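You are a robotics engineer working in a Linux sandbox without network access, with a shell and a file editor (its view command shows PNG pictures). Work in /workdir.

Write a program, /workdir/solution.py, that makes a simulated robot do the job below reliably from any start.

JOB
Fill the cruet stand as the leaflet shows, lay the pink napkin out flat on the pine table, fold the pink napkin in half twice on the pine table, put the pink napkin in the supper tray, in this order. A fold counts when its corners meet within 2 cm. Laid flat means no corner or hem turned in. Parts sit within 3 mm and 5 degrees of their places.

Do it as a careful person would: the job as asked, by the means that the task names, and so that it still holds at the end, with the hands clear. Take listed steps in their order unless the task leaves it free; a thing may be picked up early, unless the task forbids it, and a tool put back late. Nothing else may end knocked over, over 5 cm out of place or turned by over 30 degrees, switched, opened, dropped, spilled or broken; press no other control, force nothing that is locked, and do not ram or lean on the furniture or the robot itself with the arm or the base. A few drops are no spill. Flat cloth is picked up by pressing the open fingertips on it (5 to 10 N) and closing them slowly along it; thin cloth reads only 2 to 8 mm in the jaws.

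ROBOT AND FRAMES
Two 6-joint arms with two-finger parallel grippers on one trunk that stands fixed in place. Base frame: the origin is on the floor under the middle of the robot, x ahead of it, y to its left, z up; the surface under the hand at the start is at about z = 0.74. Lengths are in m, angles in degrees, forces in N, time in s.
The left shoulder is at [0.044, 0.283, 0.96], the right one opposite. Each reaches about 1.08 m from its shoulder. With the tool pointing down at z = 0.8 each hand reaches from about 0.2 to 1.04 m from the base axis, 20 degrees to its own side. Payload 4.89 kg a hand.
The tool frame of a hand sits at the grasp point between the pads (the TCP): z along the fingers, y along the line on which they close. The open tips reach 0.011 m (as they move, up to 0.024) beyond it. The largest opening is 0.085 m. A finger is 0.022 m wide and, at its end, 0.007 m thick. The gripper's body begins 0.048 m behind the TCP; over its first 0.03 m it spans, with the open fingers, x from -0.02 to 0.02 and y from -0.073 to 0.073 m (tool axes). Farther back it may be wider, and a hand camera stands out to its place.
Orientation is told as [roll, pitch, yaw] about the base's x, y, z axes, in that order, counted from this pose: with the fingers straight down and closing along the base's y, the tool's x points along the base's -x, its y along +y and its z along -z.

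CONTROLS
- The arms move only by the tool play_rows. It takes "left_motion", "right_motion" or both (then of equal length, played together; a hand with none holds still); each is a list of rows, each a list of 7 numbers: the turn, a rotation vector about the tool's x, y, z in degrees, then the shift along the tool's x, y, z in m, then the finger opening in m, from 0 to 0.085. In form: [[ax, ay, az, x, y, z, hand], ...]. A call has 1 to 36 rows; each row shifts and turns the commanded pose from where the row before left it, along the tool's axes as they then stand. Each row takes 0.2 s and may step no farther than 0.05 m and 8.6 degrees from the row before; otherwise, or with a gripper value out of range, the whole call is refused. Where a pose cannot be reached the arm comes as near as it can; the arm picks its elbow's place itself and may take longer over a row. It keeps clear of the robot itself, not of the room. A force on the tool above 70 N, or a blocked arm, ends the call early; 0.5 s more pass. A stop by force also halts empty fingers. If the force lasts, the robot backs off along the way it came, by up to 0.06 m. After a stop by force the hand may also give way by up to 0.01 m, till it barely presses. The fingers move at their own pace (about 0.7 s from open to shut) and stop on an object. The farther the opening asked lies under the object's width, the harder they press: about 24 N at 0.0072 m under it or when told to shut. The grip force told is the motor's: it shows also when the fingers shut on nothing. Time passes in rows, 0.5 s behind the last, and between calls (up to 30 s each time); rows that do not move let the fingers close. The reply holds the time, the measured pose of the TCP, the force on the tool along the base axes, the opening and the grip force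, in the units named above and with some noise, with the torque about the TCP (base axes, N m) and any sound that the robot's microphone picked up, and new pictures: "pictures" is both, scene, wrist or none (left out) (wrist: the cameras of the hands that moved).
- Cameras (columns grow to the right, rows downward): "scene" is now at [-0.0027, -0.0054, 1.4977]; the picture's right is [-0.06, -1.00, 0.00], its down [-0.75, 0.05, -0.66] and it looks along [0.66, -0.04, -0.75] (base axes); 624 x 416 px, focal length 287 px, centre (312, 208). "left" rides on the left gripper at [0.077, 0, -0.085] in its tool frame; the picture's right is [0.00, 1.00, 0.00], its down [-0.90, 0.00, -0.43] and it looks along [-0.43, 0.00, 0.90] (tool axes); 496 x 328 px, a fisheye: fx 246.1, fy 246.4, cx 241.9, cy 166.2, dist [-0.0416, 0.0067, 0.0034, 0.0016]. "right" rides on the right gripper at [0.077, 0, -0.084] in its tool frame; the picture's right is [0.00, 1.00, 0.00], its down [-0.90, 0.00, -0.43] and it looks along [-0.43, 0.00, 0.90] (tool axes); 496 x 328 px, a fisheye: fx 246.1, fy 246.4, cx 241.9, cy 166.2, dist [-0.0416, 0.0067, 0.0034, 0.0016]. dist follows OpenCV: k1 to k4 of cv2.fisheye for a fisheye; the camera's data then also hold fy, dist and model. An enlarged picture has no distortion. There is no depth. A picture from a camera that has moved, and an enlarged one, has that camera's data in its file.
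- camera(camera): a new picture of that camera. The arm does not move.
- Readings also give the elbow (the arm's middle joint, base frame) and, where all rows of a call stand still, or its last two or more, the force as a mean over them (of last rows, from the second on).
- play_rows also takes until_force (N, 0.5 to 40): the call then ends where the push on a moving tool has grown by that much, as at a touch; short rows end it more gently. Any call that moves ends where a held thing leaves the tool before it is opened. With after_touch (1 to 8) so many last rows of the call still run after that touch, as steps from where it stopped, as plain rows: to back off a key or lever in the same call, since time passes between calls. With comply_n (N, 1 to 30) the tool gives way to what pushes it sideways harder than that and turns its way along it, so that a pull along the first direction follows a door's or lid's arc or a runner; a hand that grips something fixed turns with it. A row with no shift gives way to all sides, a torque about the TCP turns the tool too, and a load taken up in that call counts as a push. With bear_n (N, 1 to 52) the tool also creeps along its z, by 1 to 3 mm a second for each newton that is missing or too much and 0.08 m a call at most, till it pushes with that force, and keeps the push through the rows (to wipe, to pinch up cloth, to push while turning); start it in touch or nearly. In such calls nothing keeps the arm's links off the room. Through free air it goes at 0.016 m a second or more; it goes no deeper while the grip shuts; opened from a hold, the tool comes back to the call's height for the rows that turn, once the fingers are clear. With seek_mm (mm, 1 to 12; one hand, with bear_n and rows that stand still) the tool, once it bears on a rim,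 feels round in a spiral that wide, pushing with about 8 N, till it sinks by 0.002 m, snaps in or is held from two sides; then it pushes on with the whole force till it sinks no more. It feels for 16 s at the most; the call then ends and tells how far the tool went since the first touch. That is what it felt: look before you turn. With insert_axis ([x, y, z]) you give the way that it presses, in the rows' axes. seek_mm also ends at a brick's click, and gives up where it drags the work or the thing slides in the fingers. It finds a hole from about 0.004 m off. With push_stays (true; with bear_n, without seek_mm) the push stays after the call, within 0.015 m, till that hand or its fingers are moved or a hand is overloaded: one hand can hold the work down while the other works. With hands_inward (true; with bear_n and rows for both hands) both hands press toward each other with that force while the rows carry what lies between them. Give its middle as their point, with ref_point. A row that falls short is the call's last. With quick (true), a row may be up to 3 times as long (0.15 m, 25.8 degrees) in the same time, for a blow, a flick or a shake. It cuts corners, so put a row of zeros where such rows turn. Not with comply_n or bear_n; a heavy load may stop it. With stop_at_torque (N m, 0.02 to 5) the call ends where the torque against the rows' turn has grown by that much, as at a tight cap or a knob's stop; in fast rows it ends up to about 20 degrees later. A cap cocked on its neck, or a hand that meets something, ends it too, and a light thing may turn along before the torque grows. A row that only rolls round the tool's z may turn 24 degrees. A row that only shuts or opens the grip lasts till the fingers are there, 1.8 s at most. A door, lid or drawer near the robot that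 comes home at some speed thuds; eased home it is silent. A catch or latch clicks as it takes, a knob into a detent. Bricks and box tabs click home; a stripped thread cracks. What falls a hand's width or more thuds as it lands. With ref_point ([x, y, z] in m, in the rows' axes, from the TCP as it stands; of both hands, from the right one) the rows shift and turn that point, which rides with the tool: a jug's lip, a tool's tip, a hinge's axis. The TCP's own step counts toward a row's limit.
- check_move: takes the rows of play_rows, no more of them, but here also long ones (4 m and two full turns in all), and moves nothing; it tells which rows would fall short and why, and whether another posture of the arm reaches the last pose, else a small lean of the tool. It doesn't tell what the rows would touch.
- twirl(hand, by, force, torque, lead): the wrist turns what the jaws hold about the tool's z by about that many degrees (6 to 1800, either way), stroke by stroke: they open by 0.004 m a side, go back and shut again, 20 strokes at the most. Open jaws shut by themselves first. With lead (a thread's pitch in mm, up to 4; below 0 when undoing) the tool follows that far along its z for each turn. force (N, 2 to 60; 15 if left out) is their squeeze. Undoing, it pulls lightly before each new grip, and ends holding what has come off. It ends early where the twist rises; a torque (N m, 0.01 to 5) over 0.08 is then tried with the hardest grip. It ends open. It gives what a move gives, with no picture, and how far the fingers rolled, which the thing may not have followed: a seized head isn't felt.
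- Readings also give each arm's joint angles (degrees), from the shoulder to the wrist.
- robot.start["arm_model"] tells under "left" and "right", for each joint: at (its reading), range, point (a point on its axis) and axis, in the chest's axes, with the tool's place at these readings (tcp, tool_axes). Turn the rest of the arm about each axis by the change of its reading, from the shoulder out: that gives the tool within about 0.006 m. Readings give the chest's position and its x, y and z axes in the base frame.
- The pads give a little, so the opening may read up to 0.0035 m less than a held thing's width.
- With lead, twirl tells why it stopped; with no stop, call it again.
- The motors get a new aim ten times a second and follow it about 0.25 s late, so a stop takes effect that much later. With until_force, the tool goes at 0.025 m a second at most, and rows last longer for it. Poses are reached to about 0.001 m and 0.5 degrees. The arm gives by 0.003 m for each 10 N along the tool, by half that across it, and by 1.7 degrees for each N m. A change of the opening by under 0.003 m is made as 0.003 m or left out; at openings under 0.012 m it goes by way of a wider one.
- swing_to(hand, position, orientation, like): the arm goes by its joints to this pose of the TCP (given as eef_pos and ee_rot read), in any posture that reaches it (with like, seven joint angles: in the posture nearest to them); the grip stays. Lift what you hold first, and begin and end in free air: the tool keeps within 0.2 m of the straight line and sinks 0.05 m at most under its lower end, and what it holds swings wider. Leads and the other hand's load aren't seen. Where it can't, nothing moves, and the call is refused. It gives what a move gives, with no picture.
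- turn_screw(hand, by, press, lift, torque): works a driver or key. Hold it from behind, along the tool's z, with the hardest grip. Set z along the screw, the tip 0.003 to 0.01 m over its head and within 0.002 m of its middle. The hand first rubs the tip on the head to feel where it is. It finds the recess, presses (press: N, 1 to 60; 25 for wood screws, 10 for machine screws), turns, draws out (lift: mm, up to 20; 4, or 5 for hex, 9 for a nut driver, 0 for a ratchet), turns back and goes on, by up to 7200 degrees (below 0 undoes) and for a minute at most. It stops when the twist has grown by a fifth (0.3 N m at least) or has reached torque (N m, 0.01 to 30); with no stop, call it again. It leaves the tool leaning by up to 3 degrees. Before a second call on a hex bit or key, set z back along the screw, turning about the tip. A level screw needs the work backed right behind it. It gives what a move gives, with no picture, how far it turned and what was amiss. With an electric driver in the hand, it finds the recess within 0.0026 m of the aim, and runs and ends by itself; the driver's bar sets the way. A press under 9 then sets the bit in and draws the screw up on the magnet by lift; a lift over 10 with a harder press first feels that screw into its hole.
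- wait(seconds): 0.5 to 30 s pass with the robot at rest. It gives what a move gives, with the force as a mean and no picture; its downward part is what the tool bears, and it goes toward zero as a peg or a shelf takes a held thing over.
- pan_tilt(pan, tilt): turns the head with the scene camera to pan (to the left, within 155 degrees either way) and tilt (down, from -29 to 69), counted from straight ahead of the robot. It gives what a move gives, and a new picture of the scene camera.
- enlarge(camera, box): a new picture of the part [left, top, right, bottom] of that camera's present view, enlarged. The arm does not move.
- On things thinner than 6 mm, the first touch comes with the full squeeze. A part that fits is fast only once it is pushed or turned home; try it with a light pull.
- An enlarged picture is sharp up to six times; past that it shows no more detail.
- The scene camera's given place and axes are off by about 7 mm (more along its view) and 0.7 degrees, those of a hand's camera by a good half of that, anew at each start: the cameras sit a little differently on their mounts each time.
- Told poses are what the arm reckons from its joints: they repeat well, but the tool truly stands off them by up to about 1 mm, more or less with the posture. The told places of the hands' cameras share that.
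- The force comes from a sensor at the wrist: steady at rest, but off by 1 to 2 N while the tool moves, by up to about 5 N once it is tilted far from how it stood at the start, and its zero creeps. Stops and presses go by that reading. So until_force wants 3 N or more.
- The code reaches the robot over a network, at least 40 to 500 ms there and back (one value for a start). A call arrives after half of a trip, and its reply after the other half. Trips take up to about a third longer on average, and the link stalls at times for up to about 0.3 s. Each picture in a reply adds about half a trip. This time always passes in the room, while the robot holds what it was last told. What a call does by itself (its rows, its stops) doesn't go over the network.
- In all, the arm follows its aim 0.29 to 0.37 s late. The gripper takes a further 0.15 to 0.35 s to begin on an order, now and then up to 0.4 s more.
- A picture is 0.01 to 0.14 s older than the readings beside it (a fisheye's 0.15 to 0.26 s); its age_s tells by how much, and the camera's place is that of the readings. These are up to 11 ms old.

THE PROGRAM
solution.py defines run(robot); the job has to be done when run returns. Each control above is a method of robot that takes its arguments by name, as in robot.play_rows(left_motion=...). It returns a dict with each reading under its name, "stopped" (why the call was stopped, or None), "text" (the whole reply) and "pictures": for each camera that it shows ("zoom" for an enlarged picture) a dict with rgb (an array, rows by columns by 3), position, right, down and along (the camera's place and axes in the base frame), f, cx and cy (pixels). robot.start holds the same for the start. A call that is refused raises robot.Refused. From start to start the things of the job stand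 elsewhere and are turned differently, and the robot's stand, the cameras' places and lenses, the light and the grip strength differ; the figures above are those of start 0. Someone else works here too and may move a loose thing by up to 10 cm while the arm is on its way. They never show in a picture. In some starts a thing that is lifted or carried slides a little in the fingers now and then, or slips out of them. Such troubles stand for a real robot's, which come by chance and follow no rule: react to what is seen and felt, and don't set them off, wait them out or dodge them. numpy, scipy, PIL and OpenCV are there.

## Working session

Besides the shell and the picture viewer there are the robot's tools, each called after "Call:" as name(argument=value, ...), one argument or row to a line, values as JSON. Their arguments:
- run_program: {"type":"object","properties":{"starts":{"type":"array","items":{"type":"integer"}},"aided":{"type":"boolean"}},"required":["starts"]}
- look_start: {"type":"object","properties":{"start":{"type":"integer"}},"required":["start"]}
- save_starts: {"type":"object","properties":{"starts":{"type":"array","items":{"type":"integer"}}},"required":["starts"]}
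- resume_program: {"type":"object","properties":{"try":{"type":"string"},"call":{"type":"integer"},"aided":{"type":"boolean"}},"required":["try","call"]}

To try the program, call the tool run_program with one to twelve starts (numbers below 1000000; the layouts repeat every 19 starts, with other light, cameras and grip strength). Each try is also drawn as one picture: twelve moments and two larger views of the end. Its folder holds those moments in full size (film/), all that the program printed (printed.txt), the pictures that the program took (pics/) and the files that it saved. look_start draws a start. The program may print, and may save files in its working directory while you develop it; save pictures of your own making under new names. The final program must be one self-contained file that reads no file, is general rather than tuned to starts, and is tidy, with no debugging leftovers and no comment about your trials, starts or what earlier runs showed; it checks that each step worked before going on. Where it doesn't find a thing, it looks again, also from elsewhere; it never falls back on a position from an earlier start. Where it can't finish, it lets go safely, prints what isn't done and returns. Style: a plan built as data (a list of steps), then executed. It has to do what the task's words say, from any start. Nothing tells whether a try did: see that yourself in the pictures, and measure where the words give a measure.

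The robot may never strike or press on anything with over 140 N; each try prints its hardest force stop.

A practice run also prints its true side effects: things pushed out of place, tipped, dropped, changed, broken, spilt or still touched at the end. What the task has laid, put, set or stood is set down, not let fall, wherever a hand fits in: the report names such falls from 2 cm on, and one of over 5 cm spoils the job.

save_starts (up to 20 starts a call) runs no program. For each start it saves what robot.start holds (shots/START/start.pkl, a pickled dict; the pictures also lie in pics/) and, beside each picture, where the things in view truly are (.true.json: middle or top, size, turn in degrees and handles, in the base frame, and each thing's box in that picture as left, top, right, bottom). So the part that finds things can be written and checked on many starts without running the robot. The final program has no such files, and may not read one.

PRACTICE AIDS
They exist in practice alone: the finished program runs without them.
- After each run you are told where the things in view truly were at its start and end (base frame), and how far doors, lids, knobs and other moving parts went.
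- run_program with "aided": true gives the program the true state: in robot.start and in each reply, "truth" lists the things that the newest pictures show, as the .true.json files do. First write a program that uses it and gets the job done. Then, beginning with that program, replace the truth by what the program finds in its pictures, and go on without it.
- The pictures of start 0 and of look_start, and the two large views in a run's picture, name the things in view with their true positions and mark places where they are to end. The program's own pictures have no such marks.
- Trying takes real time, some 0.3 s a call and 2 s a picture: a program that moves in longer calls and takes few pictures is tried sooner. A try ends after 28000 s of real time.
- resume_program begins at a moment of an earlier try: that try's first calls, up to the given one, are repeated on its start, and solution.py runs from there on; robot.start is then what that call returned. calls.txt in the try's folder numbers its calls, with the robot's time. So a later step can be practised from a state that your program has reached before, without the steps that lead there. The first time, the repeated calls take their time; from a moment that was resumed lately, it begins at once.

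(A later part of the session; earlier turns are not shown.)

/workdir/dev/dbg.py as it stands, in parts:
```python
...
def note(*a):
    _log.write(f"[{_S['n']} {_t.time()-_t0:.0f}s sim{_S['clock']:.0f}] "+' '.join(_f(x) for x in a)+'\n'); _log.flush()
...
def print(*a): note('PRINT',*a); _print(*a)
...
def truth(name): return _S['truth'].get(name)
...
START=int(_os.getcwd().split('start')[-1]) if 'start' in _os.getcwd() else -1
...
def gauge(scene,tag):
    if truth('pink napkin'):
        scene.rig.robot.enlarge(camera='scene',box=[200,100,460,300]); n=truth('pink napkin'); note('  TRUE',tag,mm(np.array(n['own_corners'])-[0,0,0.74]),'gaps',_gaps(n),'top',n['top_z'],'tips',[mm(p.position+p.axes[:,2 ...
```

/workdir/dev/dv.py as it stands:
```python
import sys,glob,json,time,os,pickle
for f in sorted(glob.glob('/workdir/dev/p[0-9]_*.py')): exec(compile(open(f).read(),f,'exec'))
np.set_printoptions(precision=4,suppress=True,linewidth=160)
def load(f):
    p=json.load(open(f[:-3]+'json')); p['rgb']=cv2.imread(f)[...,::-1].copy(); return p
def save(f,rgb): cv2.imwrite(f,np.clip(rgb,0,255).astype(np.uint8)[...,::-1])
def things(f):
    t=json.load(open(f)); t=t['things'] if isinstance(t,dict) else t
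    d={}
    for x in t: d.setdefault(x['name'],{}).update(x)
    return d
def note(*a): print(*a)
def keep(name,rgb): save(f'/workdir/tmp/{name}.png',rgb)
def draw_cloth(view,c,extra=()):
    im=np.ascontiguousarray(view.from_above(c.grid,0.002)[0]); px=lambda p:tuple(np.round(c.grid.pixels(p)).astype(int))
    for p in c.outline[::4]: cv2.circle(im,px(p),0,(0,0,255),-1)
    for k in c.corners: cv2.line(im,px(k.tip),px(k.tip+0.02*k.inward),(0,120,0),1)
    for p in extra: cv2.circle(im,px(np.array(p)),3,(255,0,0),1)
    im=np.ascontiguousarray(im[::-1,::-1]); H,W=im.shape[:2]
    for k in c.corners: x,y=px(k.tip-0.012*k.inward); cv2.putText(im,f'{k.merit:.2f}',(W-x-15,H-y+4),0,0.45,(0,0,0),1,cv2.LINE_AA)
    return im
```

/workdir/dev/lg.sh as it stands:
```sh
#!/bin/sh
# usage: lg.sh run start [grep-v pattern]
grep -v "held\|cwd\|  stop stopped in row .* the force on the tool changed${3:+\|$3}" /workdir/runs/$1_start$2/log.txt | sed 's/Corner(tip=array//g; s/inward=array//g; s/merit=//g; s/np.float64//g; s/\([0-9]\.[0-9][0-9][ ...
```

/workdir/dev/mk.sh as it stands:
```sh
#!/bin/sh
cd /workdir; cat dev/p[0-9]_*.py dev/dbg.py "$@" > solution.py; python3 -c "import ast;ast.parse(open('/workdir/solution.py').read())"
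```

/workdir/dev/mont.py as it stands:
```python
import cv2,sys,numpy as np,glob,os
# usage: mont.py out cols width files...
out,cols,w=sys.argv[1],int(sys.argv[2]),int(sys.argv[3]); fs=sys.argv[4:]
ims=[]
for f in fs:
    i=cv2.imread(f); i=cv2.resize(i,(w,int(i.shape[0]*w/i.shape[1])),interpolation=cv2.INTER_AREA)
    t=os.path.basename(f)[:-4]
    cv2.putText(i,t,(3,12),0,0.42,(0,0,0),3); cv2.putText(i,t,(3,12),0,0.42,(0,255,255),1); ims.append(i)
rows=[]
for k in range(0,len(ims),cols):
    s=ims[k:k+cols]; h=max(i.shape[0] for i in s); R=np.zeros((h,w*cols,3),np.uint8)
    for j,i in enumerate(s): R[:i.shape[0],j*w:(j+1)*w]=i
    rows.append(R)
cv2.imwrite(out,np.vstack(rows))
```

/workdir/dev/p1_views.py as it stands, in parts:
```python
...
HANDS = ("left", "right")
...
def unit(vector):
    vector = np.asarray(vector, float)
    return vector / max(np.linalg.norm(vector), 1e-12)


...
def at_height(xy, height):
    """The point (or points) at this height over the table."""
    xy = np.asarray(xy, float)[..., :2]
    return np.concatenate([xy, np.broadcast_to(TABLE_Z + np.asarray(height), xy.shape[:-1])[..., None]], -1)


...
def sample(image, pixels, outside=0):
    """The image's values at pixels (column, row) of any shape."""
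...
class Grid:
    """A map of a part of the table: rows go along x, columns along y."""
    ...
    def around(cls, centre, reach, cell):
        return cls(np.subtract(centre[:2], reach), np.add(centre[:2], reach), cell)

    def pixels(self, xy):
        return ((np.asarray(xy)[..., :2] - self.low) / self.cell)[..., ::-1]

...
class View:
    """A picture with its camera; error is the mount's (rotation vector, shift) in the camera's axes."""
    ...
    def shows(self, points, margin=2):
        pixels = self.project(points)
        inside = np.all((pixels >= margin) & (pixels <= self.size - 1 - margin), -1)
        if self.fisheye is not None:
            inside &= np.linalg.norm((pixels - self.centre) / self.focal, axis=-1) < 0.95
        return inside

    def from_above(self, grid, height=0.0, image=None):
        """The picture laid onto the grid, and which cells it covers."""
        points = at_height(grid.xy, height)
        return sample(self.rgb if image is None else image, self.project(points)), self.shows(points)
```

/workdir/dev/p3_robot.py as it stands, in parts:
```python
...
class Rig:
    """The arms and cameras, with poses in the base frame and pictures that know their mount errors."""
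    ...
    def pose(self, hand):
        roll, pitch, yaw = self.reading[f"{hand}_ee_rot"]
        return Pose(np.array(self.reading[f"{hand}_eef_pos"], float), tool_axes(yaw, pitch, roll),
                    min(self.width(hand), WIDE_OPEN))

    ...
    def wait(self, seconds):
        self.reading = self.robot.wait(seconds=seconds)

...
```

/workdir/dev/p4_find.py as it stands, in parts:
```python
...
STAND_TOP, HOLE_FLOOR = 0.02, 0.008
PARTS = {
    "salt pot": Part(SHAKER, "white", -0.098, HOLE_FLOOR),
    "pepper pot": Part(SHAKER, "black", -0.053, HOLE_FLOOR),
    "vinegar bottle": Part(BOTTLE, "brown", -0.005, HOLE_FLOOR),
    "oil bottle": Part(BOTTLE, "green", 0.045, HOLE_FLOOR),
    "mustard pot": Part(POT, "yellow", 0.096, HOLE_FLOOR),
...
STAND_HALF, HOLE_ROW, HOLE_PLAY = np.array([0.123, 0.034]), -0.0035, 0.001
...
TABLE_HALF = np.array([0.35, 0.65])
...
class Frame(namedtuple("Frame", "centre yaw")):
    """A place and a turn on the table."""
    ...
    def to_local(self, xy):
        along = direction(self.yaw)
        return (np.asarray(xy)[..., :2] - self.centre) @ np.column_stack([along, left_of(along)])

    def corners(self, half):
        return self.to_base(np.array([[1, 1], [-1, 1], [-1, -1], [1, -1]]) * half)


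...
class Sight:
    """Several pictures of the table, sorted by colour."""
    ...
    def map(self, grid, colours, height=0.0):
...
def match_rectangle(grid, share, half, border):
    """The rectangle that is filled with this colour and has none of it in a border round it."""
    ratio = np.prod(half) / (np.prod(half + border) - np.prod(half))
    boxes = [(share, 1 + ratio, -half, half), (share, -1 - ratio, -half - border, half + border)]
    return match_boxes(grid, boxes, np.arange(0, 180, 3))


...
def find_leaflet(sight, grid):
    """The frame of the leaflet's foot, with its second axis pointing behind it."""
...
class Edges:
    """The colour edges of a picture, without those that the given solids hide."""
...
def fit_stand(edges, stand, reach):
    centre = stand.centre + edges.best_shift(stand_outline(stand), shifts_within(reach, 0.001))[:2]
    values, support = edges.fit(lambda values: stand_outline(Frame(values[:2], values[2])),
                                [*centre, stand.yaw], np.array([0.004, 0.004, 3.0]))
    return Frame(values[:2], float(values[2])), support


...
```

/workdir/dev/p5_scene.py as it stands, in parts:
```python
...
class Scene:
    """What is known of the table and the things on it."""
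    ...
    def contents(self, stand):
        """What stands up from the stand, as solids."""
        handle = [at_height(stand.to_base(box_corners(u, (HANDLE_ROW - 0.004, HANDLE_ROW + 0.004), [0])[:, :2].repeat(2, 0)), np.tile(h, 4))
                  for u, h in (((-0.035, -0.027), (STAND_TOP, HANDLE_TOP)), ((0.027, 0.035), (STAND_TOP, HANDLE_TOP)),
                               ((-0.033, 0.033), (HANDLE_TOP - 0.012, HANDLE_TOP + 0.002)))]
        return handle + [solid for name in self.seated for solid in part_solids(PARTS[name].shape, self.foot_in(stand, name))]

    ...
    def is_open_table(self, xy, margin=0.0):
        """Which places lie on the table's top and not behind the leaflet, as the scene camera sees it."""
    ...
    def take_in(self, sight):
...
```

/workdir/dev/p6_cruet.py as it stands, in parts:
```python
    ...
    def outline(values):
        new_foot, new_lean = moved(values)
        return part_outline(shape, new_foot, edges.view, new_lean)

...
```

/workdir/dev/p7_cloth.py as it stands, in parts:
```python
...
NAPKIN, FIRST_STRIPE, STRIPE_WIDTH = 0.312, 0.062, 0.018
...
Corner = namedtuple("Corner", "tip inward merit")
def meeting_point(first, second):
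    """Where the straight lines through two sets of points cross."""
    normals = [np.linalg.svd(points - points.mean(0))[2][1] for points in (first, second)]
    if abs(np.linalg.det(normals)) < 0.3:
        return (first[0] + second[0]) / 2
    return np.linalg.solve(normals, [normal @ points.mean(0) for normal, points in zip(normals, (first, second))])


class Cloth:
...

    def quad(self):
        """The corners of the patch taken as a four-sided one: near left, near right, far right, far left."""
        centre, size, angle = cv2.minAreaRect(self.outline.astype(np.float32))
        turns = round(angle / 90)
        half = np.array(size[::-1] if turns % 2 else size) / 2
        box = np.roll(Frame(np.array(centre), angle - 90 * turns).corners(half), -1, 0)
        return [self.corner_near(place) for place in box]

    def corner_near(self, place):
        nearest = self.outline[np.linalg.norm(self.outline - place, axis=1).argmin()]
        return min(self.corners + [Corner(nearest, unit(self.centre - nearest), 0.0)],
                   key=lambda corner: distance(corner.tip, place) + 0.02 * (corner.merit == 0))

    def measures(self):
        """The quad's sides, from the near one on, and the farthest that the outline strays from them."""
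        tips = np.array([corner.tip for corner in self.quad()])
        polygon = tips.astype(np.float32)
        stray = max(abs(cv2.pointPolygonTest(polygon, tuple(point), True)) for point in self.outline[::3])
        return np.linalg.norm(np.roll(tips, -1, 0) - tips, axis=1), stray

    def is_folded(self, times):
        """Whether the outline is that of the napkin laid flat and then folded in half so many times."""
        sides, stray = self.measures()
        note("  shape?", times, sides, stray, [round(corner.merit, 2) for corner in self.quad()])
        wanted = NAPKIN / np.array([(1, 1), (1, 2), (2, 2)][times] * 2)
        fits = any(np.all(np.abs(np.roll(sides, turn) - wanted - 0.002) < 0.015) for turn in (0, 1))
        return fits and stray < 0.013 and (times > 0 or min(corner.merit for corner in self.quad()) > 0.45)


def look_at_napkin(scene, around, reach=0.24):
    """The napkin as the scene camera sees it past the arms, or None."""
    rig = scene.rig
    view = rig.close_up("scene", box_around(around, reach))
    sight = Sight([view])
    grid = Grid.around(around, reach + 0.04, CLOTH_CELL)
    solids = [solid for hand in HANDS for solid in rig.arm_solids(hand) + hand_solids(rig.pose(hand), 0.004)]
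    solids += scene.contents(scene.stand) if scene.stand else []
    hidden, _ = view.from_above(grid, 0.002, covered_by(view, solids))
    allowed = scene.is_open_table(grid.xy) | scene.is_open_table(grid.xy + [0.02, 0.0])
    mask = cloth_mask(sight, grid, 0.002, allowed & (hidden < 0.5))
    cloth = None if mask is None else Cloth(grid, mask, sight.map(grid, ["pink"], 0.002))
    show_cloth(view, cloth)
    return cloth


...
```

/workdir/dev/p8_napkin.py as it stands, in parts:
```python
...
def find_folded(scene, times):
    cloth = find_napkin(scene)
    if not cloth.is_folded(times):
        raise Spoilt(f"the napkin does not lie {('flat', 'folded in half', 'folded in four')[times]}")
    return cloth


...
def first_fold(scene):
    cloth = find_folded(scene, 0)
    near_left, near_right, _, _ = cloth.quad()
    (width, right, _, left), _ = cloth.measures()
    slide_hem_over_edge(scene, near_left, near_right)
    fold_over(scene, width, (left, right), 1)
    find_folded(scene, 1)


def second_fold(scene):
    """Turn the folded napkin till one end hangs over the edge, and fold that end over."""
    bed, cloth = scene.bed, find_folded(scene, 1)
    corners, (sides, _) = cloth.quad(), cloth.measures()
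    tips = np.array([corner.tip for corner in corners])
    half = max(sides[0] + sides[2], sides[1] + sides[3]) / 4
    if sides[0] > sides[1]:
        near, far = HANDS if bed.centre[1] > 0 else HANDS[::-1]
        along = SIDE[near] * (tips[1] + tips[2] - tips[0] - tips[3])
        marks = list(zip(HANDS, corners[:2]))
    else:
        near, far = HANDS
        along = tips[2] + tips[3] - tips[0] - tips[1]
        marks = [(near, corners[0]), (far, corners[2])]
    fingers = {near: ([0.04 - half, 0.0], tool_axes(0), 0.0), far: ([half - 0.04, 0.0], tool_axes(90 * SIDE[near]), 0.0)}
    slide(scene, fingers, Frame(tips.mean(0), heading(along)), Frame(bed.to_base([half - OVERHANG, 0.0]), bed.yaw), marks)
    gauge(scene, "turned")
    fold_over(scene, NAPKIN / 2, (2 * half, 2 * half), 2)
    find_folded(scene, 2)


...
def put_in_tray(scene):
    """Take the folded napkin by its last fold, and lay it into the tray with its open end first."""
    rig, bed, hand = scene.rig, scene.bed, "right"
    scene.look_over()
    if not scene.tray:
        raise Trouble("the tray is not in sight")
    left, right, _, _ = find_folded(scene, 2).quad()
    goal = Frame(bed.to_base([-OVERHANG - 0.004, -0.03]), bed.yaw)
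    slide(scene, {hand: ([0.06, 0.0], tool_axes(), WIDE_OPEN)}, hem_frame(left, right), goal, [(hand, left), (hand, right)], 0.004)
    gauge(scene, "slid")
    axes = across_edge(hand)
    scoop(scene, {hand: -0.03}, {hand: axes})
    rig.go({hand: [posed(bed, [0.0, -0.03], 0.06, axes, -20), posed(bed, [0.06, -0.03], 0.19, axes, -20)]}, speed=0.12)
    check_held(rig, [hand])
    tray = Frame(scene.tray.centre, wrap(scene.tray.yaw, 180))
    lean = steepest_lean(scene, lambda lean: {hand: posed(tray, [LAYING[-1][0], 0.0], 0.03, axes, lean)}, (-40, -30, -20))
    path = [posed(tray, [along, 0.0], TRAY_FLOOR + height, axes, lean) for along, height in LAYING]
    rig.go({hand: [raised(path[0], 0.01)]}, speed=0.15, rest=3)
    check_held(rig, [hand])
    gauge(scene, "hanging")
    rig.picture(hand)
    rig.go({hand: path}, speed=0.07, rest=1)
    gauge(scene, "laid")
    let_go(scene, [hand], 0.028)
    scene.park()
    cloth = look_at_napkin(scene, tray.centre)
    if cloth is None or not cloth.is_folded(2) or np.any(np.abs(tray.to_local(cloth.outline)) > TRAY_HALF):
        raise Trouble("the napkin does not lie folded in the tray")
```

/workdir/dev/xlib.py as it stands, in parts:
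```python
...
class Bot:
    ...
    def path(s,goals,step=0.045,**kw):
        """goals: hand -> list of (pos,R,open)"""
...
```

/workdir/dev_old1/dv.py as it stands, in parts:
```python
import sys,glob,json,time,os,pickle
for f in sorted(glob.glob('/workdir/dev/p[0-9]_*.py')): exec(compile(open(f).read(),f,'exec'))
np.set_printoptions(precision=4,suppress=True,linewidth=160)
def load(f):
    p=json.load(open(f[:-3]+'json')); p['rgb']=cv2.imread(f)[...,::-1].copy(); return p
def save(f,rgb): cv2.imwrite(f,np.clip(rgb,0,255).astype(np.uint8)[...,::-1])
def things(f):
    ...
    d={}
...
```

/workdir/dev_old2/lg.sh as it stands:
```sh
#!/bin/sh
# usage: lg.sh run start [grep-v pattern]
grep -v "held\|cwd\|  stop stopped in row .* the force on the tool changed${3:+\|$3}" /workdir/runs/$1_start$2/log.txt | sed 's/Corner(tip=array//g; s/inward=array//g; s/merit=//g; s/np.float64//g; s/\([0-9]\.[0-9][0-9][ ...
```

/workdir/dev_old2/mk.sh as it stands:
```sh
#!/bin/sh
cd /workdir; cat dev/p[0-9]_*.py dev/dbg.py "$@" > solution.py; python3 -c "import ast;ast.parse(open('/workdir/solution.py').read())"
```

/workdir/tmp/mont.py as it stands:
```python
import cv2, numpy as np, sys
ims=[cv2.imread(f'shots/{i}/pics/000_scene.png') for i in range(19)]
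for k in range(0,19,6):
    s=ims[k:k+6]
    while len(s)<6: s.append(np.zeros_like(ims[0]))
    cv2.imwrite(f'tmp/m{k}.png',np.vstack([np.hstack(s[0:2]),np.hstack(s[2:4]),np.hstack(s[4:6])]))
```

```bash
cd /workdir; cat > dev/e8.py <<'EOF'
exec(open('/workdir/dev/dv.py').read())
def zooms(run,first):
    """the three scene zooms that follow call number first"""
    st=pickle.load(open(f'/workdir/runs/{run}/state.pkl','rb'))
    return st
for run in ['042_start5','042_start16','042_start12']:
    fs=sorted(glob.glob(f'/workdir/runs/{run}/pics/*.png')); print(run,len(fs),[os.path.basename(f)[:-4] for f in fs][:100:1][-45:])
EOF
python3 dev/e8.py; head -c 600 runs/042_start12/calls.txt; ls runs/042_start12/pics | head -30 | tr '\n' ' '; cat runs/042_start12/pics/$(ls runs/042_start12/pics | grep zoom.json | head -1) | head -c 700
```

```text
042_start5 102 ['186_zoom', '187_zoom', '193_zoom', '194_zoom', '195_zoom', '196_zoom', '198_zoom', '199_zoom', '202_zoom', '205_zoom', '207_zoom', '208_zoom', '209_zoom', '211_left', '219_zoom', '221_right', '231_right', '247_zoom', '249_left', '250_right', '256_zoom', '258_left', '259_right', '264_zoom', '275_zoom', '276_zoom', '277_zoom', '280_zoom', '284_zoom', '286_left', '287_right', '293_zoom', '295_left', '296_right', '301_zoom', '302_left', '303_right', '306_left', '307_right', '309_left', '310_right', '311_zoom', '317_zoom', '320_zoom', '322_left']
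042_start16 122 ['182_zoom', '183_zoom', '186_zoom', '187_zoom', '196_zoom', '200_zoom', '201_zoom', '202_zoom', '205_zoom', '208_right', '215_zoom', '218_left', '235_zoom', '236_zoom', '237_zoom', '240_zoom', '244_zoom', '245_zoom', '246_zoom', '247_zoom', '249_left', '250_right', '257_zoom', '259_left', '260_right', '264_zoom', '274_zoom', '277_zoom', '278_zoom', '279_zoom', '280_zoom', '283_left', '284_right', '290_zoom', '292_left', '293_right', '298_zoom', '308_zoom', '311_zoom', '312_zoom', '313_zoom', '314_zoom', '316_left', '317_right', '323_zoom']
042_start12 81 ['085_zoom', '086_zoom', '087_zoom', '093_zoom', '094_zoom', '095_zoom', '101_zoom', '102_zoom', '103_zoom', '109_zoom', '110_zoom', '111_zoom', '117_zoom', '118_zoom', '119_zoom', '125_zoom', '126_zoom', '127_zoom', '128_zoom', '130_zoom', '131_zoom', '144_zoom', '145_zoom', '146_zoom', '147_zoom', '149_zoom', '150_zoom', '153_zoom', '156_left', '164_zoom', '166_right', '182_zoom', '185_left', '192_zoom', '195_right', '200_zoom', '201_zoom', '202_zoom', '206_zoom', '208_left', '216_zoom', '218_right', '224_zoom', '225_zoom', '226_zoom']
1 1.6 s play_rows
2 5.8 s play_rows
3 6.0 s camera
4 10.5 s play_rows
5 10.7 s camera
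6 10.9 s camera
7 14.9 s play_rows
8 15.1 s camera
9 15.3 s camera
10 19.2 s play_rows
11 19.3 s camera
12 19.6 s camera
13 23.4 s play_rows
14 23.6 s camera
15 23.9 s camera
16 25.2 s play_rows
17 29.4 s play_rows
18 29.6 s enlarge
19 29.9 s enlarge
20 30.1 s enlarge
21 43.9 s enlarge
22 44.1 s enlarge
23 44.4 s enlarge
24 50.0 s play_rows
25 51.4 s play_rows
26 52.5 s play_rows
27 54.5 s play_rows
28 54.7 s enlarge
29 55.0 s enlarge
30 55.2 s enlarge
31 59.9 s play_rows
32 61.4 s play_rows
33 62.4 s play_ro000_left.json 000_left.png 000_right.json 000_right.png 000_scene.json 000_scene.png 004_scene.json 004_scene.png 006_left.json 006_left.png 007_right.json 007_right.png 010_left.json 010_left.png 011_right.json 011_right.png 013_left.json 013_left.png 014_right.json 014_right.png 017_left.json 017_left.png 018_right.json 018_right.png 022_zoom.json 022_zoom.png 023_zoom.json 023_zoom.png 024_zoom.json 024_zoom.png {"position": [0.0, 0.0064, 1.5018], "right": [0.0745, -0.9972, 0.0], "down": [-0.7166, -0.0535, -0.6954], "along": [0.6935, 0.0518, -0.7186], "f": 808.5, "cx": 696.9, "cy": 229.3, "age_s": 0.072}
```

```bash
cd /workdir; cat > dev/ds.py <<'EOF'
exec(open('/workdir/dev/dv.py').read())
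def triplets(run):
    fs=sorted(glob.glob(f'/workdir/runs/{run}/pics/*_zoom.png')); out=[]
    num=lambda f:int(os.path.basename(f).split('_')[0])
    js=[json.load(open(f[:-3]+'json')) for f in fs]
    i=0
    while i+2<len(fs):
        if num(fs[i+2])-num(fs[i])==2 and all(j['position'][2]>1.4 for j in js[i:i+3]) and js[i]['cx']>js[i+1]['cx']>js[i+2]['cx'] and js[i]['cx']>500 and js[i+2]['cx']<150:
            out.append(fs[i:i+3]); i+=3
        else: i+=1
    return out
class FakeRig:
    def __init__(s,errors,pic): s.errors=errors; s.pic=pic
    def camera_now(s,c): return View(s.pic,s.errors['scene'])
def offline(run,k):
    st=pickle.load(open(f'/workdir/runs/{run}/state.pkl','rb'))
    pics=[load(f) for f in triplets(run)[k]]
    scene=Scene(FakeRig(st['errors'],pics[1])); scene.table=Frame(*st['table'])
    c=scene.table.corners(TABLE_HALF); scene.grid=Grid(c.min(0),c.max(0),0.004)
    return scene,Sight([View(p,st['errors']['scene']) for p in pics]),st
EOF
cat > dev/e8.py <<'EOF'
exec(open('/workdir/dev/ds.py').read())
fs=[]
for run in ['042_start5','042_start16','042_start12','042_start0','042_start1','042_start7']:
    t=triplets(run); print(run,[os.path.basename(x[0])[:3] for x in t])
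ims=[]
for run,k,v in (('042_start12',1,0),('042_start5',2,0),('042_start16',2,1)):
    scene,sight,st=offline(run,k); ims.append(sight.views[v].rgb)
H=max(i.shape[0] for i in ims)
save('/workdir/tmp/m.png',np.hstack([np.pad(i,((0,H-i.shape[0]),(0,4),(0,0))) for i in ims]))
EOF
python3 dev/e8.py
```

```text
042_start5 ['023', '185', '193', '275']
042_start16 ['022', '200', '235', '244', '277', '311', '344', '377', '385']
042_start12 ['022', '034', '043', '051', '060', '068', '077', '085', '093', '101', '109', '117', '125', '144', '200', '224']
042_start0 ['024', '203', '215', '352', '364', '367']
042_start1 ['022', '199', '330', '434', '447']
042_start7 ['021', '157', '215', '351']
```

View /workdir/tmp/m.png

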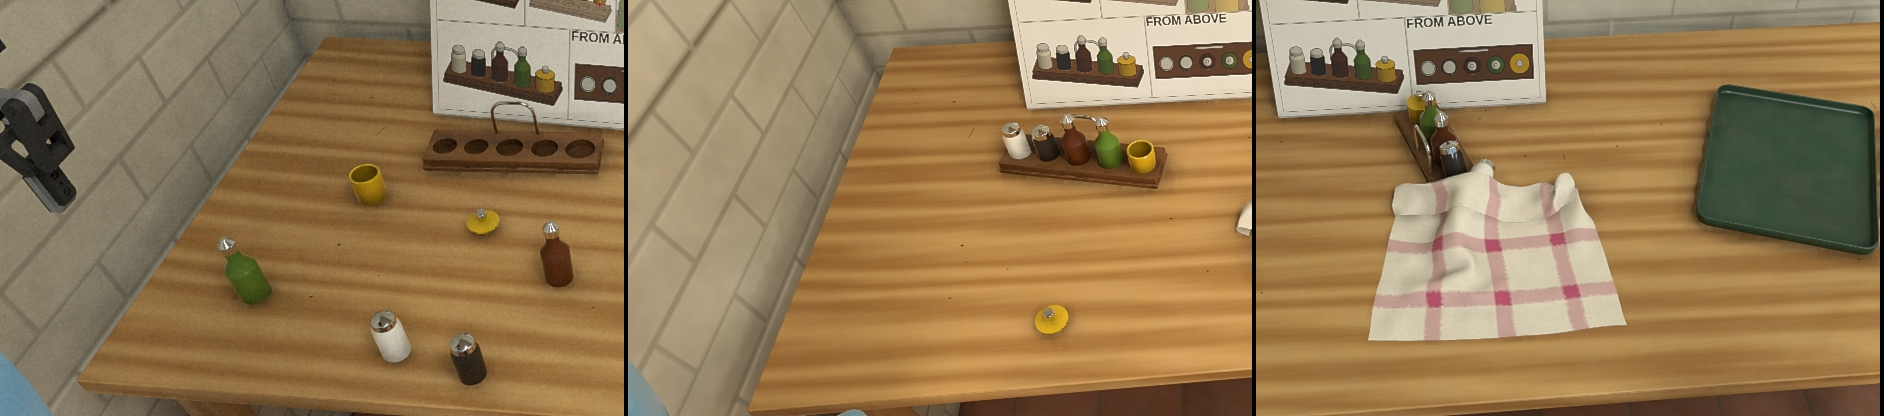

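```bash
cd /workdir; cat > dev/e8.py <<'EOF'
exec(open('/workdir/dev/ds.py').read())
ims=[]
for run,k,n in (('042_start12',1,0),('042_start5',2,5),('042_start16',1,6),('042_start0',1,6),('042_start1',1,6),('042_start7',2,6)):
    scene,sight,st=offline(run,k); scene.seated=list(PARTS)[:n]; grid=scene.grid
    scene.leaflet=find_leaflet(sight,grid); allowed=scene.is_open_table(grid.xy)
    share=sight.map(grid,["walnut","brown"],0.015)*allowed
    sc,rough=match_rectangle(grid,share,STAND_HALF,0.015)
    corners=at_height(rough.corners(STAND_HALF+0.01),STAND_TOP)
    view=max(sight.views,key=lambda view:view.shows(corners).sum())
    res=[]
    for turn in (0,180):
        edges=Edges(view,scene.contents(Frame(rough.centre,rough.yaw+turn)))
        res+=[fit_stand(edges,Frame(rough.centre,rough.yaw+turn+s),0.014) for s in (-4,0,4)]
    tr=things(f'/workdir/runs/{run}/truth.json')['cruet stand']
    print(run,'leaflet',scene.leaflet,'rough',round(sc,2),rough,[(round(f.yaw),round(s,2)) for f,s in res],tr.get('middle'),tr.get('turn'))
    g=Grid.around(rough.centre,0.2,0.001)
    ims.append(np.vstack([view.from_above(g,0.015)[0],np.dstack([255*sight.map(g,["walnut","brown"],0.015)*scene.is_open_table(g.xy)]*3)])[::-1,::-1])
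save('/workdir/tmp/m.png',cv2.resize(np.hstack([i[:800,:400] for i in ims]),None,fx=0.75,fy=0.75))
EOF
python3 dev/e8.py
```

```text
042_start12 leaflet Frame(centre=array([0.9441, 0.2731]), yaw=-94.0) rough 0.35 Frame(centre=array([0.8881, 0.3331]), yaw=90.0) [(86, 0.28), (92, 0.33), (94, 0.34), (267, 0.35), (273, 0.94), (273, 0.94)] None None
042_start5 leaflet Frame(centre=array([0.8485, 0.0956]), yaw=-92.0) rough 0.38 Frame(centre=array([0.6885, 0.2036]), yaw=75.0) [(73, 0.35), (77, 0.56), (77, 0.56), (251, 0.28), (257, 0.45), (257, 0.43)] None None
042_start16 leaflet Frame(centre=array([0.8947, 0.1214]), yaw=-94.0) rough 0.26 Frame(centre=array([0.5907, 0.1054]), yaw=18.0) [(13, 0.3), (19, 0.22), (22, 0.3), (194, 0.38), (200, 0.33), (201, 0.33)] None None
042_start0 leaflet Frame(centre=array([0.908, 0.098]), yaw=-88.0) rough 0.36 Frame(centre=array([0.768, 0.146]), yaw=99.0) [(98, 0.59), (98, 0.66), (99, 0.62), (278, 0.55), (279, 0.48), (284, 0.38)] None None
042_start1 leaflet Frame(centre=array([0.9446, 0.1452]), yaw=-90.0) rough 0.34 Frame(centre=array([0.7806, 0.3852]), yaw=108.0) [(107, 0.65), (107, 0.64), (112, 0.58), (284, 0.4), (288, 0.62), (291, 0.54)] None None
042_start7 leaflet Frame(centre=array([0.9784, 0.0675]), yaw=-94.0) rough 0.38 Frame(centre=array([0.8344, 0.2875]), yaw=99.0) [(93, 0.28), (101, 0.43), (101, 0.46), (277, 0.36), (281, 0.53), (282, 0.44)] None None
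```

View /workdir/tmp/m.png

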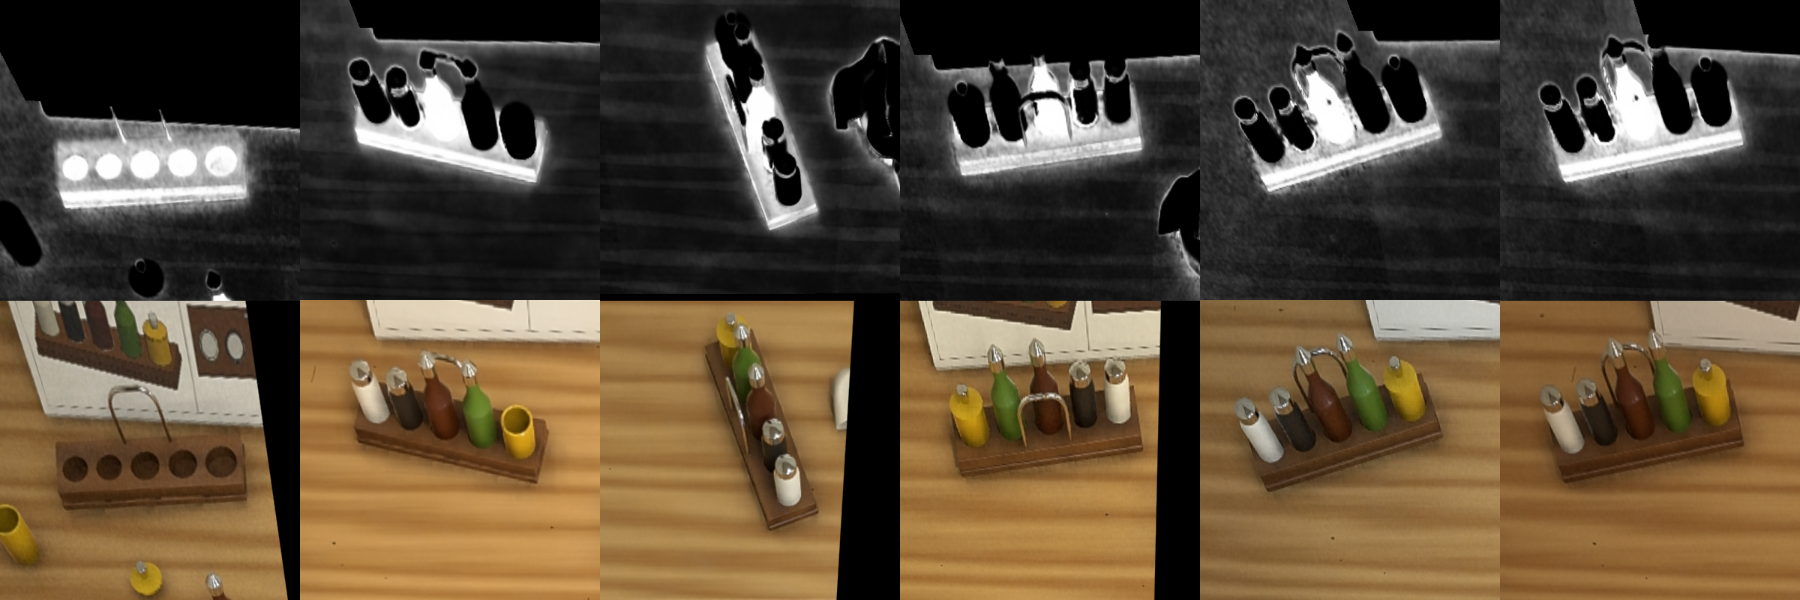

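```bash
cd /workdir; head -32 runs/042_start12/log.txt | cut -c1-200; sed -n 1,400p runs/042_start12/moves.txt | grep "^[0-9]" | awk '($1>=20 && $1<=27) || ($1>=110 && $1<=118)' | cut -c1-260
```

```text
[0 0s sim0] cwd /workdir/runs/042_start12
[0 0s sim0] STEP look over the table
[23 100s sim29] STEP set the salt pot in its place
[23 100s sim29] PRINT set the salt pot in its place: the salt pot or the stand is not in sight
[30 116s sim54] STEP set the salt pot in its place
[30 116s sim54] PRINT set the salt pot in its place: the salt pot or the stand is not in sight
[37 131s sim64] STEP set the pepper pot in its place
[37 131s sim64] PRINT set the pepper pot in its place: the pepper pot or the stand is not in sight
[44 148s sim74] STEP set the pepper pot in its place
[44 148s sim74] PRINT set the pepper pot in its place: the pepper pot or the stand is not in sight
[51 165s sim84] STEP set the vinegar bottle in its place
[51 165s sim84] PRINT set the vinegar bottle in its place: the vinegar bottle or the stand is not in sight
[58 181s sim94] STEP set the vinegar bottle in its place
[58 181s sim94] PRINT set the vinegar bottle in its place: the vinegar bottle or the stand is not in sight
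[65 198s sim104] STEP set the oil bottle in its place
[65 198s sim104] PRINT set the oil bottle in its place: the oil bottle or the stand is not in sight
[72 213s sim114] STEP set the oil bottle in its place
[72 213s sim114] PRINT set the oil bottle in its place: the oil bottle or the stand is not in sight
[79 228s sim124] STEP set the mustard pot in its place
[79 228s sim124] PRINT set the mustard pot in its place: the mustard pot or the stand is not in sight
[86 243s sim134] STEP set the mustard pot in its place
[86 243s sim134] PRINT set the mustard pot in its place: the mustard pot or the stand is not in sight
[93 260s sim143] STEP set the mustard lid in its place
[93 260s sim143] PRINT set the mustard lid in its place: the mustard lid or the stand is not in sight
[100 279s sim153] STEP set the mustard lid in its place
[100 279s sim153] PRINT set the mustard lid in its place: the mustard lid or the stand is not in sight
[107 296s sim163] STEP make room for the napkin
[110 306s sim163]   bed Frame(centre=array([0.4497, 0.0101]), yaw=np.float64(-0.15485470396153603)) 0.04247 [-0.0002 -0.06  ]
[116 329s sim185]   stop stopped in row 2 (right hand): the held thing left the tool; the commanded pose is now the measured one []
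[116 329s sim185] PRINT make room for the napkin: stopped in row 2 (right hand): the held thing left the tool; the commanded pose is now the measured one
[123 345s sim193] STEP make room for the napkin
[126 356s sim193]   bed Frame(centre=array([0.4497, 0.0101]), yaw=np.float64(-0.15485470396153603)) 0.03926 [0. 0.]
20 t29.4 enlarge camera=scene box=[343, 144, 505, 282]  
21 t29.4 enlarge camera=scene box=[104, 137, 282, 265]  
22 t29.4 enlarge camera=scene box=[223, 140, 371, 274]  
23 t29.4 enlarge camera=scene box=[343, 144, 504, 283]  
24 t50.0 play_rows left_motion=1 right_motion=1 L [0.4004, 0.5404, 1.1002] [0.1, 0.1, -0.4] F[0.5, 0.0, -0.1] w0.0604 g0.1 R [0.3978, -0.5393, 1.0989] [0.1, 0.0, -0.3] F[-0.4, 0.1, -0.1] w0.0604 g0.1 
25 t51.4 play_rows left_motion=3 right_motion=3 L [0.4005, 0.5405, 1.1342] [0.1, 0.1, -0.4] F[-0.1, 0.6, -0.4] w0.0604 g0.1 R [0.398, -0.5393, 1.1326] [0.1, 0.0, -0.3] F[-0.1, 0.1, -0.6] w0.0604 g0.0 
26 t52.5 play_rows left_motion=1 right_motion=1 L [0.4005, 0.5405, 1.1341] [0.1, 0.1, -0.4] F[-0.1, 0.6, -0.5] w0.0604 g0.1 R [0.3981, -0.5394, 1.1326] [0.1, 0.0, -0.3] F[-0.2, 0.2, -0.4] w0.0604 g0.1 
27 t54.5 play_rows left_motion=6 right_motion=6 L [0.3996, 0.5403, 1.1001] [0.1, 0.1, 0.1] F[0.3, -0.3, 0.3] w0.0604 g0.1 R [0.3998, -0.5401, 1.0997] [0.1, 0.0, 0.2] F[-0.3, -0.4, 0.5] w0.06 g0.2 
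110 t163.1 enlarge camera=scene box=[343, 144, 504, 283]  
111 t176.7 play_rows right_motion=17 R [0.6439, -0.2574, 0.8284] [0.0, 0.1, -0.3] F[-0.1, -0.1, 0.5] w0.0699 g0.1 
112 t177.9 play_rows right_motion=2 R [0.6432, -0.2562, 0.7849] [0.0, 0.1, 0.3] F[0.3, 0.0, 0.6] w0.0705 g0.0 
113 t179.4 play_rows right_motion=1 until_force=8 R [0.6432, -0.2561, 0.7688] [0.0, 0.1, 0.2] F[-0.1, -0.3, 0.7] w0.0699 g0.1 
114 t182.2 play_rows right_motion=6 bear_n=8 R [0.6437, -0.256, 0.7586] [0.0, 0.0, 0.3] F[-3.0, 0.4, 11.6] w0.0735 g4.3 
115 t184.0 play_rows right_motion=5 bear_n=8 R [0.6434, -0.3143, 0.7605] [0.4, -0.2, -0.2] F[0.3, 4.2, 8.0] w0.0684 g3.5 
116 t185.1 play_rows right_motion=2 R [0.6424, -0.3176, 0.8148] [-0.4, 0.2, 0.3] F[-0.4, -0.3, 0.0] w0.0705 g0.1 stopped in row 2 (right hand): the held thing left the tool; the commanded pose is now the measured one
117 t186.5 play_rows left_motion=1 right_motion=1 L [0.3998, 0.54, 1.1002] [0.0, 0.0, -0.3] F[0.3, 0.1, 0.0] w0.0604 g0.1 R [0.6427, -0.3176, 0.8153] [-0.4, 0.2, 0.3] F[-0.3, -0.3, -0.1] w0.0604 g0.1 
118 t187.9 play_rows left_motion=3 right_motion=3 L [0.3998, 0.5398, 1.1342] [0.0, 0.0, -0.3] F[0.3, -0.3, -0.7] w0.0604 g0.1 R [0.6423, -0.3176, 0.8484] [-0.4, 0.2, 0.3] F[0.0, -0.4, -0.8] w0.0604 g0.2 
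```

```bash
cd /workdir; cat > dev/e8.py <<'EOF'
exec(open('/workdir/dev/ds.py').read())
for k in (0,1,2):
    scene,sight,st=offline('042_start12',k); t=time.time(); scene.take_in(sight); print(time.time()-t,scene.stand,scene.loose,scene.tray)
print(st)
print(open('/workdir/runs/042_start12/truth.json').read()[:1500])
EOF
python3 dev/e8.py; cat runs/042_start12/printed.txt | head -5
```

```text
1.7242133617401123 Frame(centre=array([0.8662, 0.3329]), yaw=272.76349444196376) {'salt pot': array([0.5201, 0.3898]), 'pepper pot': array([0.4981, 0.2961]), 'vinegar bottle': array([0.6481, 0.2264]), 'oil bottle': array([0.5901, 0.5891]), 'mustard pot': array([0.7698, 0.5088]), 'mustard lid': array([0.7228, 0.3404])} Frame(centre=array([ 0.6401, -0.2549]), yaw=0.0)
1.7112009525299072 Frame(centre=array([0.8663, 0.3329]), yaw=272.74359896788894) {'salt pot': array([0.5198, 0.3897]), 'pepper pot': array([0.4988, 0.2964]), 'vinegar bottle': array([0.6471, 0.2261]), 'oil bottle': array([0.5901, 0.5891]), 'mustard pot': array([0.7698, 0.5088]), 'mustard lid': array([0.7228, 0.3404])} Frame(centre=array([ 0.6401, -0.2549]), yaw=0.0)
1.6994903087615967 Frame(centre=array([0.8663, 0.3329]), yaw=272.78834577973475) {'salt pot': array([0.5198, 0.3897]), 'pepper pot': array([0.4981, 0.2956]), 'vinegar bottle': array([0.6481, 0.2264]), 'oil bottle': array([0.5901, 0.5891]), 'mustard pot': array([0.7698, 0.5088]), 'mustard lid': array([0.7228, 0.3404])} Frame(centre=array([ 0.6401, -0.2549]), yaw=0.0)
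{'errors': {'left': array([ 0.0055, -0.0013,  0.0006, -0.0037,  0.0042,  0.0072]), 'right': array([ 0.0055, -0.0052,  0.0028,  0.0044, -0.0007,  0.0043]), 'scene': array([-0.0002,  0.0024, -0.0044,  0.0007, -0.0028,  0.0062])}, 'table': (array([0.7999, 0.088 ]), np.float64(-0.15485470396153603)), 'wood': {'left': array([ 4.8752,  0.2275, -0.5015], dtype=float32), 'right': array([ 5.0304,  0.2378, -0.5086], dtype=float32)}, 'leaflet': (array([0.9433, 0.2721]), -92.0), 'tray': (array([ 0.6393, -0.3079]), 177.0), 'stand': None, 'bed': (array([0.4497, 0.0101]), np.float64(-0.15485470396153603)), 'tray_home': (array([ 0.6433, -0.2559]), 0.0), 'seated': [], 'loose': {'salt pot': array([0.5203, 0.3901]), 'pepper pot': array([0.4983, 0.2961]), 'vinegar bottle': array([0.6473, 0.2261]), 'oil bottle': array([0.59  , 0.5887]), 'mustard pot': array([0.7697, 0.5089]), 'mustard lid': array([0.7223, 0.3401])}}
[{"name": "cruet stand", "centre": [0.866, 0.33, 0.779], "size": [0.25, 0.072, 0.078], "yaw": -87.0, "tilt": 0, "foot_top_z": [0.74, 0.818]}, {"name": "salt pot", "centre": [0.518, 0.385, 0.773], "size": [0.032, 0.032, 0.067], "yaw": 47.0, "tilt": 0, "foot_top_z": [0.74, 0.807]}, {"name": "pepper pot", "centre": [0.494, 0.29, 0.773], "size": [0.032, 0.032, 0.067], "yaw": 113.0, "tilt": 0, "foot_top_z": [0.74, 0.807]}, {"name": "vinegar bottle", "centre": [0.644, 0.221, 0.789], "size": [0.036, 0.036, 0.098], "yaw": 23.0, "tilt": 0, "foot_top_z": [0.74, 0.838]}, {"name": "oil bottle", "centre": [0.587, 0.585, 0.789], "size": [0.036, 0.036, 0.098], "yaw": 160.0, "tilt": 0, "foot_top_z": [0.74, 0.838]}, {"name": "mustard pot", "centre": [0.767, 0.505, 0.761], "size": [0.04, 0.04, 0.042], "yaw": 52.0, "tilt": 0, "foot_top_z": [0.74, 0.782]}, {"name": "mustard lid", "centre": [0.724, 0.338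, 0.753], "size": [0.042, 0.042, 0.026], "yaw": 99.0, "tilt": 0, "foot_top_z": [0.74, 0.766]}, {"name": "pink napkin", "centre": [0.632, 0.04, 0.757], "corners": [[0.51, 0.079, 0.741], [0.566, -0.069, 0.755], [0.721, 0.04, 0.751], [0.682, 0.124, 0.751]], "top_z": 0.801, "own_corners": [[0.674, 0.115, 0.741], [0.702, 0.001, 0.741], [0.546, -0.039, 0.741], [0.516, 0.092, 0.743]], "lies_open": 0.26}, {"name": "pine table", "top": [0.8, 0.08, 0.74], "size": [1.28, 0.68], "yaw": -90.0}, {"name": "supper tray", "top": [0.64, -0.259, 0.744], "size": [0.234, 0.294], "yaw": -90.0}, {"name": "supper tray", 
set the salt pot in its place: the salt pot or the stand is not in sight
set the salt pot in its place: the salt pot or the stand is not in sight
set the pepper pot in its place: the pepper pot or the stand is not in sight
set the pepper pot in its place: the pepper pot or the stand is not in sight
set the vinegar bottle in its place: the vinegar bottle or the stand is not in sight
```

```bash
cd /workdir; cp -r dev dev_old3; python3 - <<'EOF'
import re
p='/workdir/dev/p7_cloth.py'; s=open(p).read()
a=s.index('    def quad(self):'); b=s.index('def look_at_napkin')
s=s[:a]+'''    def quad(self):
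        """The corners of the four straight lines that fit the outline: near left, near right, far right, far left."""
        centre, size, angle = cv2.minAreaRect(self.outline.astype(np.float32))
        turns = round(angle / 90)
        box, half = Frame(np.array(centre), angle - 90 * turns), np.array(size[::-1] if turns % 2 else size) / 2
        x, y = (box.to_local(self.outline) / half).T
        sides = [self.outline[(outward > 0) & (np.abs(along) < 0.7)] for outward, along in ((y, x), (-x, y), (-y, x), (x, y))]
        if min(map(len, sides)) < 5:
            return np.roll(box.corners(half), -1, 0)
        return np.array([meeting_point(*pair) for pair in zip(sides, sides[1:] + sides[:1])])

    def sides(self):
        """The lengths of the quad's near, right, far and left side."""
        quad = self.quad()
        return np.linalg.norm(np.roll(quad, -1, 0) - quad, axis=1)

    def quad_corners(self):
        return [Corner(tip, unit(unit(after - tip) + unit(before - tip)), 1.0)
                for before, tip, after in zip(*(np.roll(self.quad(), shift, 0) for shift in (1, 0, -1)))]

    def plaid(self):
        """The pinkness within the quad, squared up in steps of 1 mm: rows from near to far, columns from left to right."""
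        near_left, near_right, far_right, far_left = self.quad()
        width, depth = self.sides()[:2]
        across, ahead = np.arange(0, 1, 0.001 / width)[:, None], np.arange(0, 1, 0.001 / depth)[:, None, None]
        near, far = near_left + across * (near_right - near_left), far_left + across * (far_right - far_left)
        return sample(self.pink, self.grid.pixels(near + ahead * (far - near)))

    def is_folded(self, times):
        """Whether the outline is that of the napkin laid flat and then folded in half so many times."""
        polygon = self.quad().astype(np.float32)
        stray = [abs(cv2.pointPolygonTest(polygon, tuple(point), True)) for point in self.outline[::3]]
        note("  shape?", times, self.sides(), np.percentile(stray, [88, 100]))
        wanted = NAPKIN / np.array([(1, 1), (1, 2), (2, 2)][times] * 2)
        fits = any(np.all(np.abs(np.roll(self.sides(), turn) - wanted - 0.002) < 0.015) for turn in (0, 1))
        return fits and np.percentile(stray, 88 if times else 100) < 0.01


'''+s[b:]
open(p,'w').write(s)
p='/workdir/dev/p8_napkin.py'; s=open(p).read()
s=s.replace('''    near_left, near_right, _, _ = cloth.quad()
    (width, right, _, left), _ = cloth.measures()
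''','''    near_left, near_right, _, _ = cloth.quad_corners()
    width, right, _, left = cloth.sides()
''').replace("corners, (sides, _) = cloth.quad(), cloth.measures()","corners, sides = cloth.quad_corners(), cloth.sides()").replace("find_folded(scene, 2).quad()","find_folded(scene, 2).quad_corners()")
open(p,'w').write(s)
EOF
cat > dev/xr.py <<'EOF'
def resumed(robot,base):
    rig=Rig.__new__(Rig); rig.robot=robot; rig.reading=robot.start
    st=_p.load(open(f'/workdir/runs/{base}/state.pkl','rb')); rig.errors=st['errors']
    robot.start=dict(_p.load(open('/workdir/shots/%d/start.pkl'%(START%19),'rb')))
    rig.wait(0.5); robot.start.update({k:v for k,v in rig.reading.items() if k!='pictures'})
    robot.start['pictures']={c:robot.camera(camera=c)['pictures'][c] for c in ('scene','left','right')}
    rig.aim={h:rig.pose(h) for h in HANDS}; rig.lens=dict(robot.start['pictures'])
    scene=Scene(rig); scene.table=Frame(*st['table']); scene.wood=st['wood']
    for k in ('leaflet','tray','stand','bed'): setattr(scene,k,st[k] and Frame(*st[k]))
    scene.seated=list(st['seated'])
    c=scene.table.corners(TABLE_HALF); scene.grid=Grid(c.min(0),c.max(0),0.004)
    return scene
EOF
cat > dev/x12.py <<'EOF'
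def _run(robot):
    scene=resumed(robot,'042_start%d'%START)
    try: put_in_tray(scene)
    except Trouble as t: print(t)
    gauge(scene,'end')
EOF
sh dev/mk.sh dev/xr.py dev/x12.py
```

```text
(no output)
```

Call:
resume_program(
  try="042_start7",
  call=309,
  aided=true,
)

```text
start 7: the program ran to its end; ended at 507 s after 38 calls; force stops 0; side effects: none; picture: runs/043_start7/film.png
truly, at the start (base frame, m): cruet stand middle [0.867, 0.292, 0.779], turned -78.0 degrees; salt pot middle [0.699, 0.424, 0.773], turned 141.0 degrees; pepper pot middle [0.724, 0.284, 0.773], turned 6.0 degrees; vinegar bottle middle [0.842, 0.018, 0.789], turned -110.0 degrees; oil bottle middle [0.575, 0.426, 0.789], turned 169.0 degrees; mustard pot middle [0.753, 0.109, 0.761], turned 17.0 degrees; mustard lid middle [0.591, 0.304, 0.753], turned 75.0 degrees; pink napkin middle [0.721, -0.087, 0.758], its own corners [[0.741, 0.001, 0.741], [0.802, -0.091, 0.741], [0.671, -0.199, 0.741], [0.583, -0.063, 0.741]], 28% lying open; pine table top [0.85, -0.07, 0.74], turned -90.0 degrees; supper tray top [0.787, -0.4, 0.744], turned -89.0 degrees; supper tray middle [0.787, -0.4, 0.749], turned -89.0 degrees
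truly, at the end (base frame, m): cruet stand middle [0.867, 0.292, 0.779], turned -78.0 degrees; salt pot middle [0.844, 0.388, 0.781], turned 171.0 degrees; pepper pot middle [0.853, 0.343, 0.781], turned -44.0 degrees; vinegar bottle middle [0.863, 0.295, 0.797], turned -100.0 degrees; oil bottle middle [0.873, 0.248, 0.797], turned -130.0 degrees; mustard pot middle [0.883, 0.197, 0.769], turned -26.0 degrees; mustard lid middle [0.883, 0.197, 0.796], turned 8.0 degrees; pink napkin middle [0.783, -0.402, 0.756], its own corners [[0.843, -0.42, 0.745], [0.863, -0.457, 0.752], [0.865, -0.46, 0.745], [0.853, -0.44, 0.744]], 23% lying open; pine table top [0.85, -0.07, 0.74], turned -90.0 degrees; supper tray top [0.787, -0.4, 0.744], turned -89.0 degrees
the napkin does not lie folded in the tray
```

```bash
cd /workdir; W=230 dev/lg.sh 043 7; ls runs/043_start7/pics/*.png | tail -8 | tr '\n' ' '; python3 dev/mont.py tmp/m.png 3 620 $(ls runs/043_start7/pics/*.png | tail -7 | head -5) $(ls runs/043_start7/k*cloth.jpg | tail -1)
```

```text
[12 767s] CLOTH area 0.281 open 0.26 top 0.764 [[735,-84,1],[727,-83,3],[728,-80,3],[731,-74,2]] gaps [8,8,11,3,10,7]
[12 767s]   shape? 2 [0.160 0.156 0.156 0.157] [0.001 0.016]
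[14 771s]   corner seen-expected [0,0] true-expected []
[15 772s]   corner seen-expected [1,-6] true-expected []
[21 794s]   TRUE slid [[634,-106,1],[625,-105,3],[627,-103,3],[630,-96,2]] gaps [9,8,11,3,10,8] top 0.764 tips [[579,381,196],[533,-30,47]]
[26 815s]   TRUE scooped -30 [[629,-105,1],[619,-103,3],[622,-102,3],[625,-95,2]] gaps [10,8,11,3,10,8] top 0.771 tips [[579,381,196],[501,-29,5]]
[29 848s]   TRUE hanging [[850,-428,42],[874,-427,59],[861,-434,51],[860,-431,52]] gaps [29,15,14,17,16,3] top 0.95 tips [[579,381,196],[851,-398,186]]
[32 868s]   TRUE laid [[842,-419,5],[863,-455,12],[864,-460,5],[853,-440,4]] gaps [42,47,24,9,20,23] top 0.785 tips [[579,381,196],[737,-403,19]]
[37 885s] CLOTH area 0.267 open 0.23 top 0.781 [[843,-420,5],[863,-457,12],[865,-460,5],[853,-440,4]] gaps [43,46,22,8,21,23]
[37 885s]   shape? 2 [0.157  0.167 0.130 0.173] [0.007 0.015]
[37 885s] PRINT the napkin does not lie folded in the tray
[38 885s]   TRUE end [[843,-420,5],[863,-457,12],[865,-460,5],[853,-440,4]] gaps [43,46,22,8,21,23] top 0.781 tips [[400,540,335],[402,-541,332]]
[38 885s] END
runs/043_start7/pics/364_right.png runs/043_start7/pics/370_zoom.png runs/043_start7/pics/376_zoom.png runs/043_start7/pics/379_zoom.png runs/043_start7/pics/380_right.png runs/043_start7/pics/382_zoom.png runs/043_start7/pics/388_zoom.png runs/043_start7/pics/389_zoom.png 
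```

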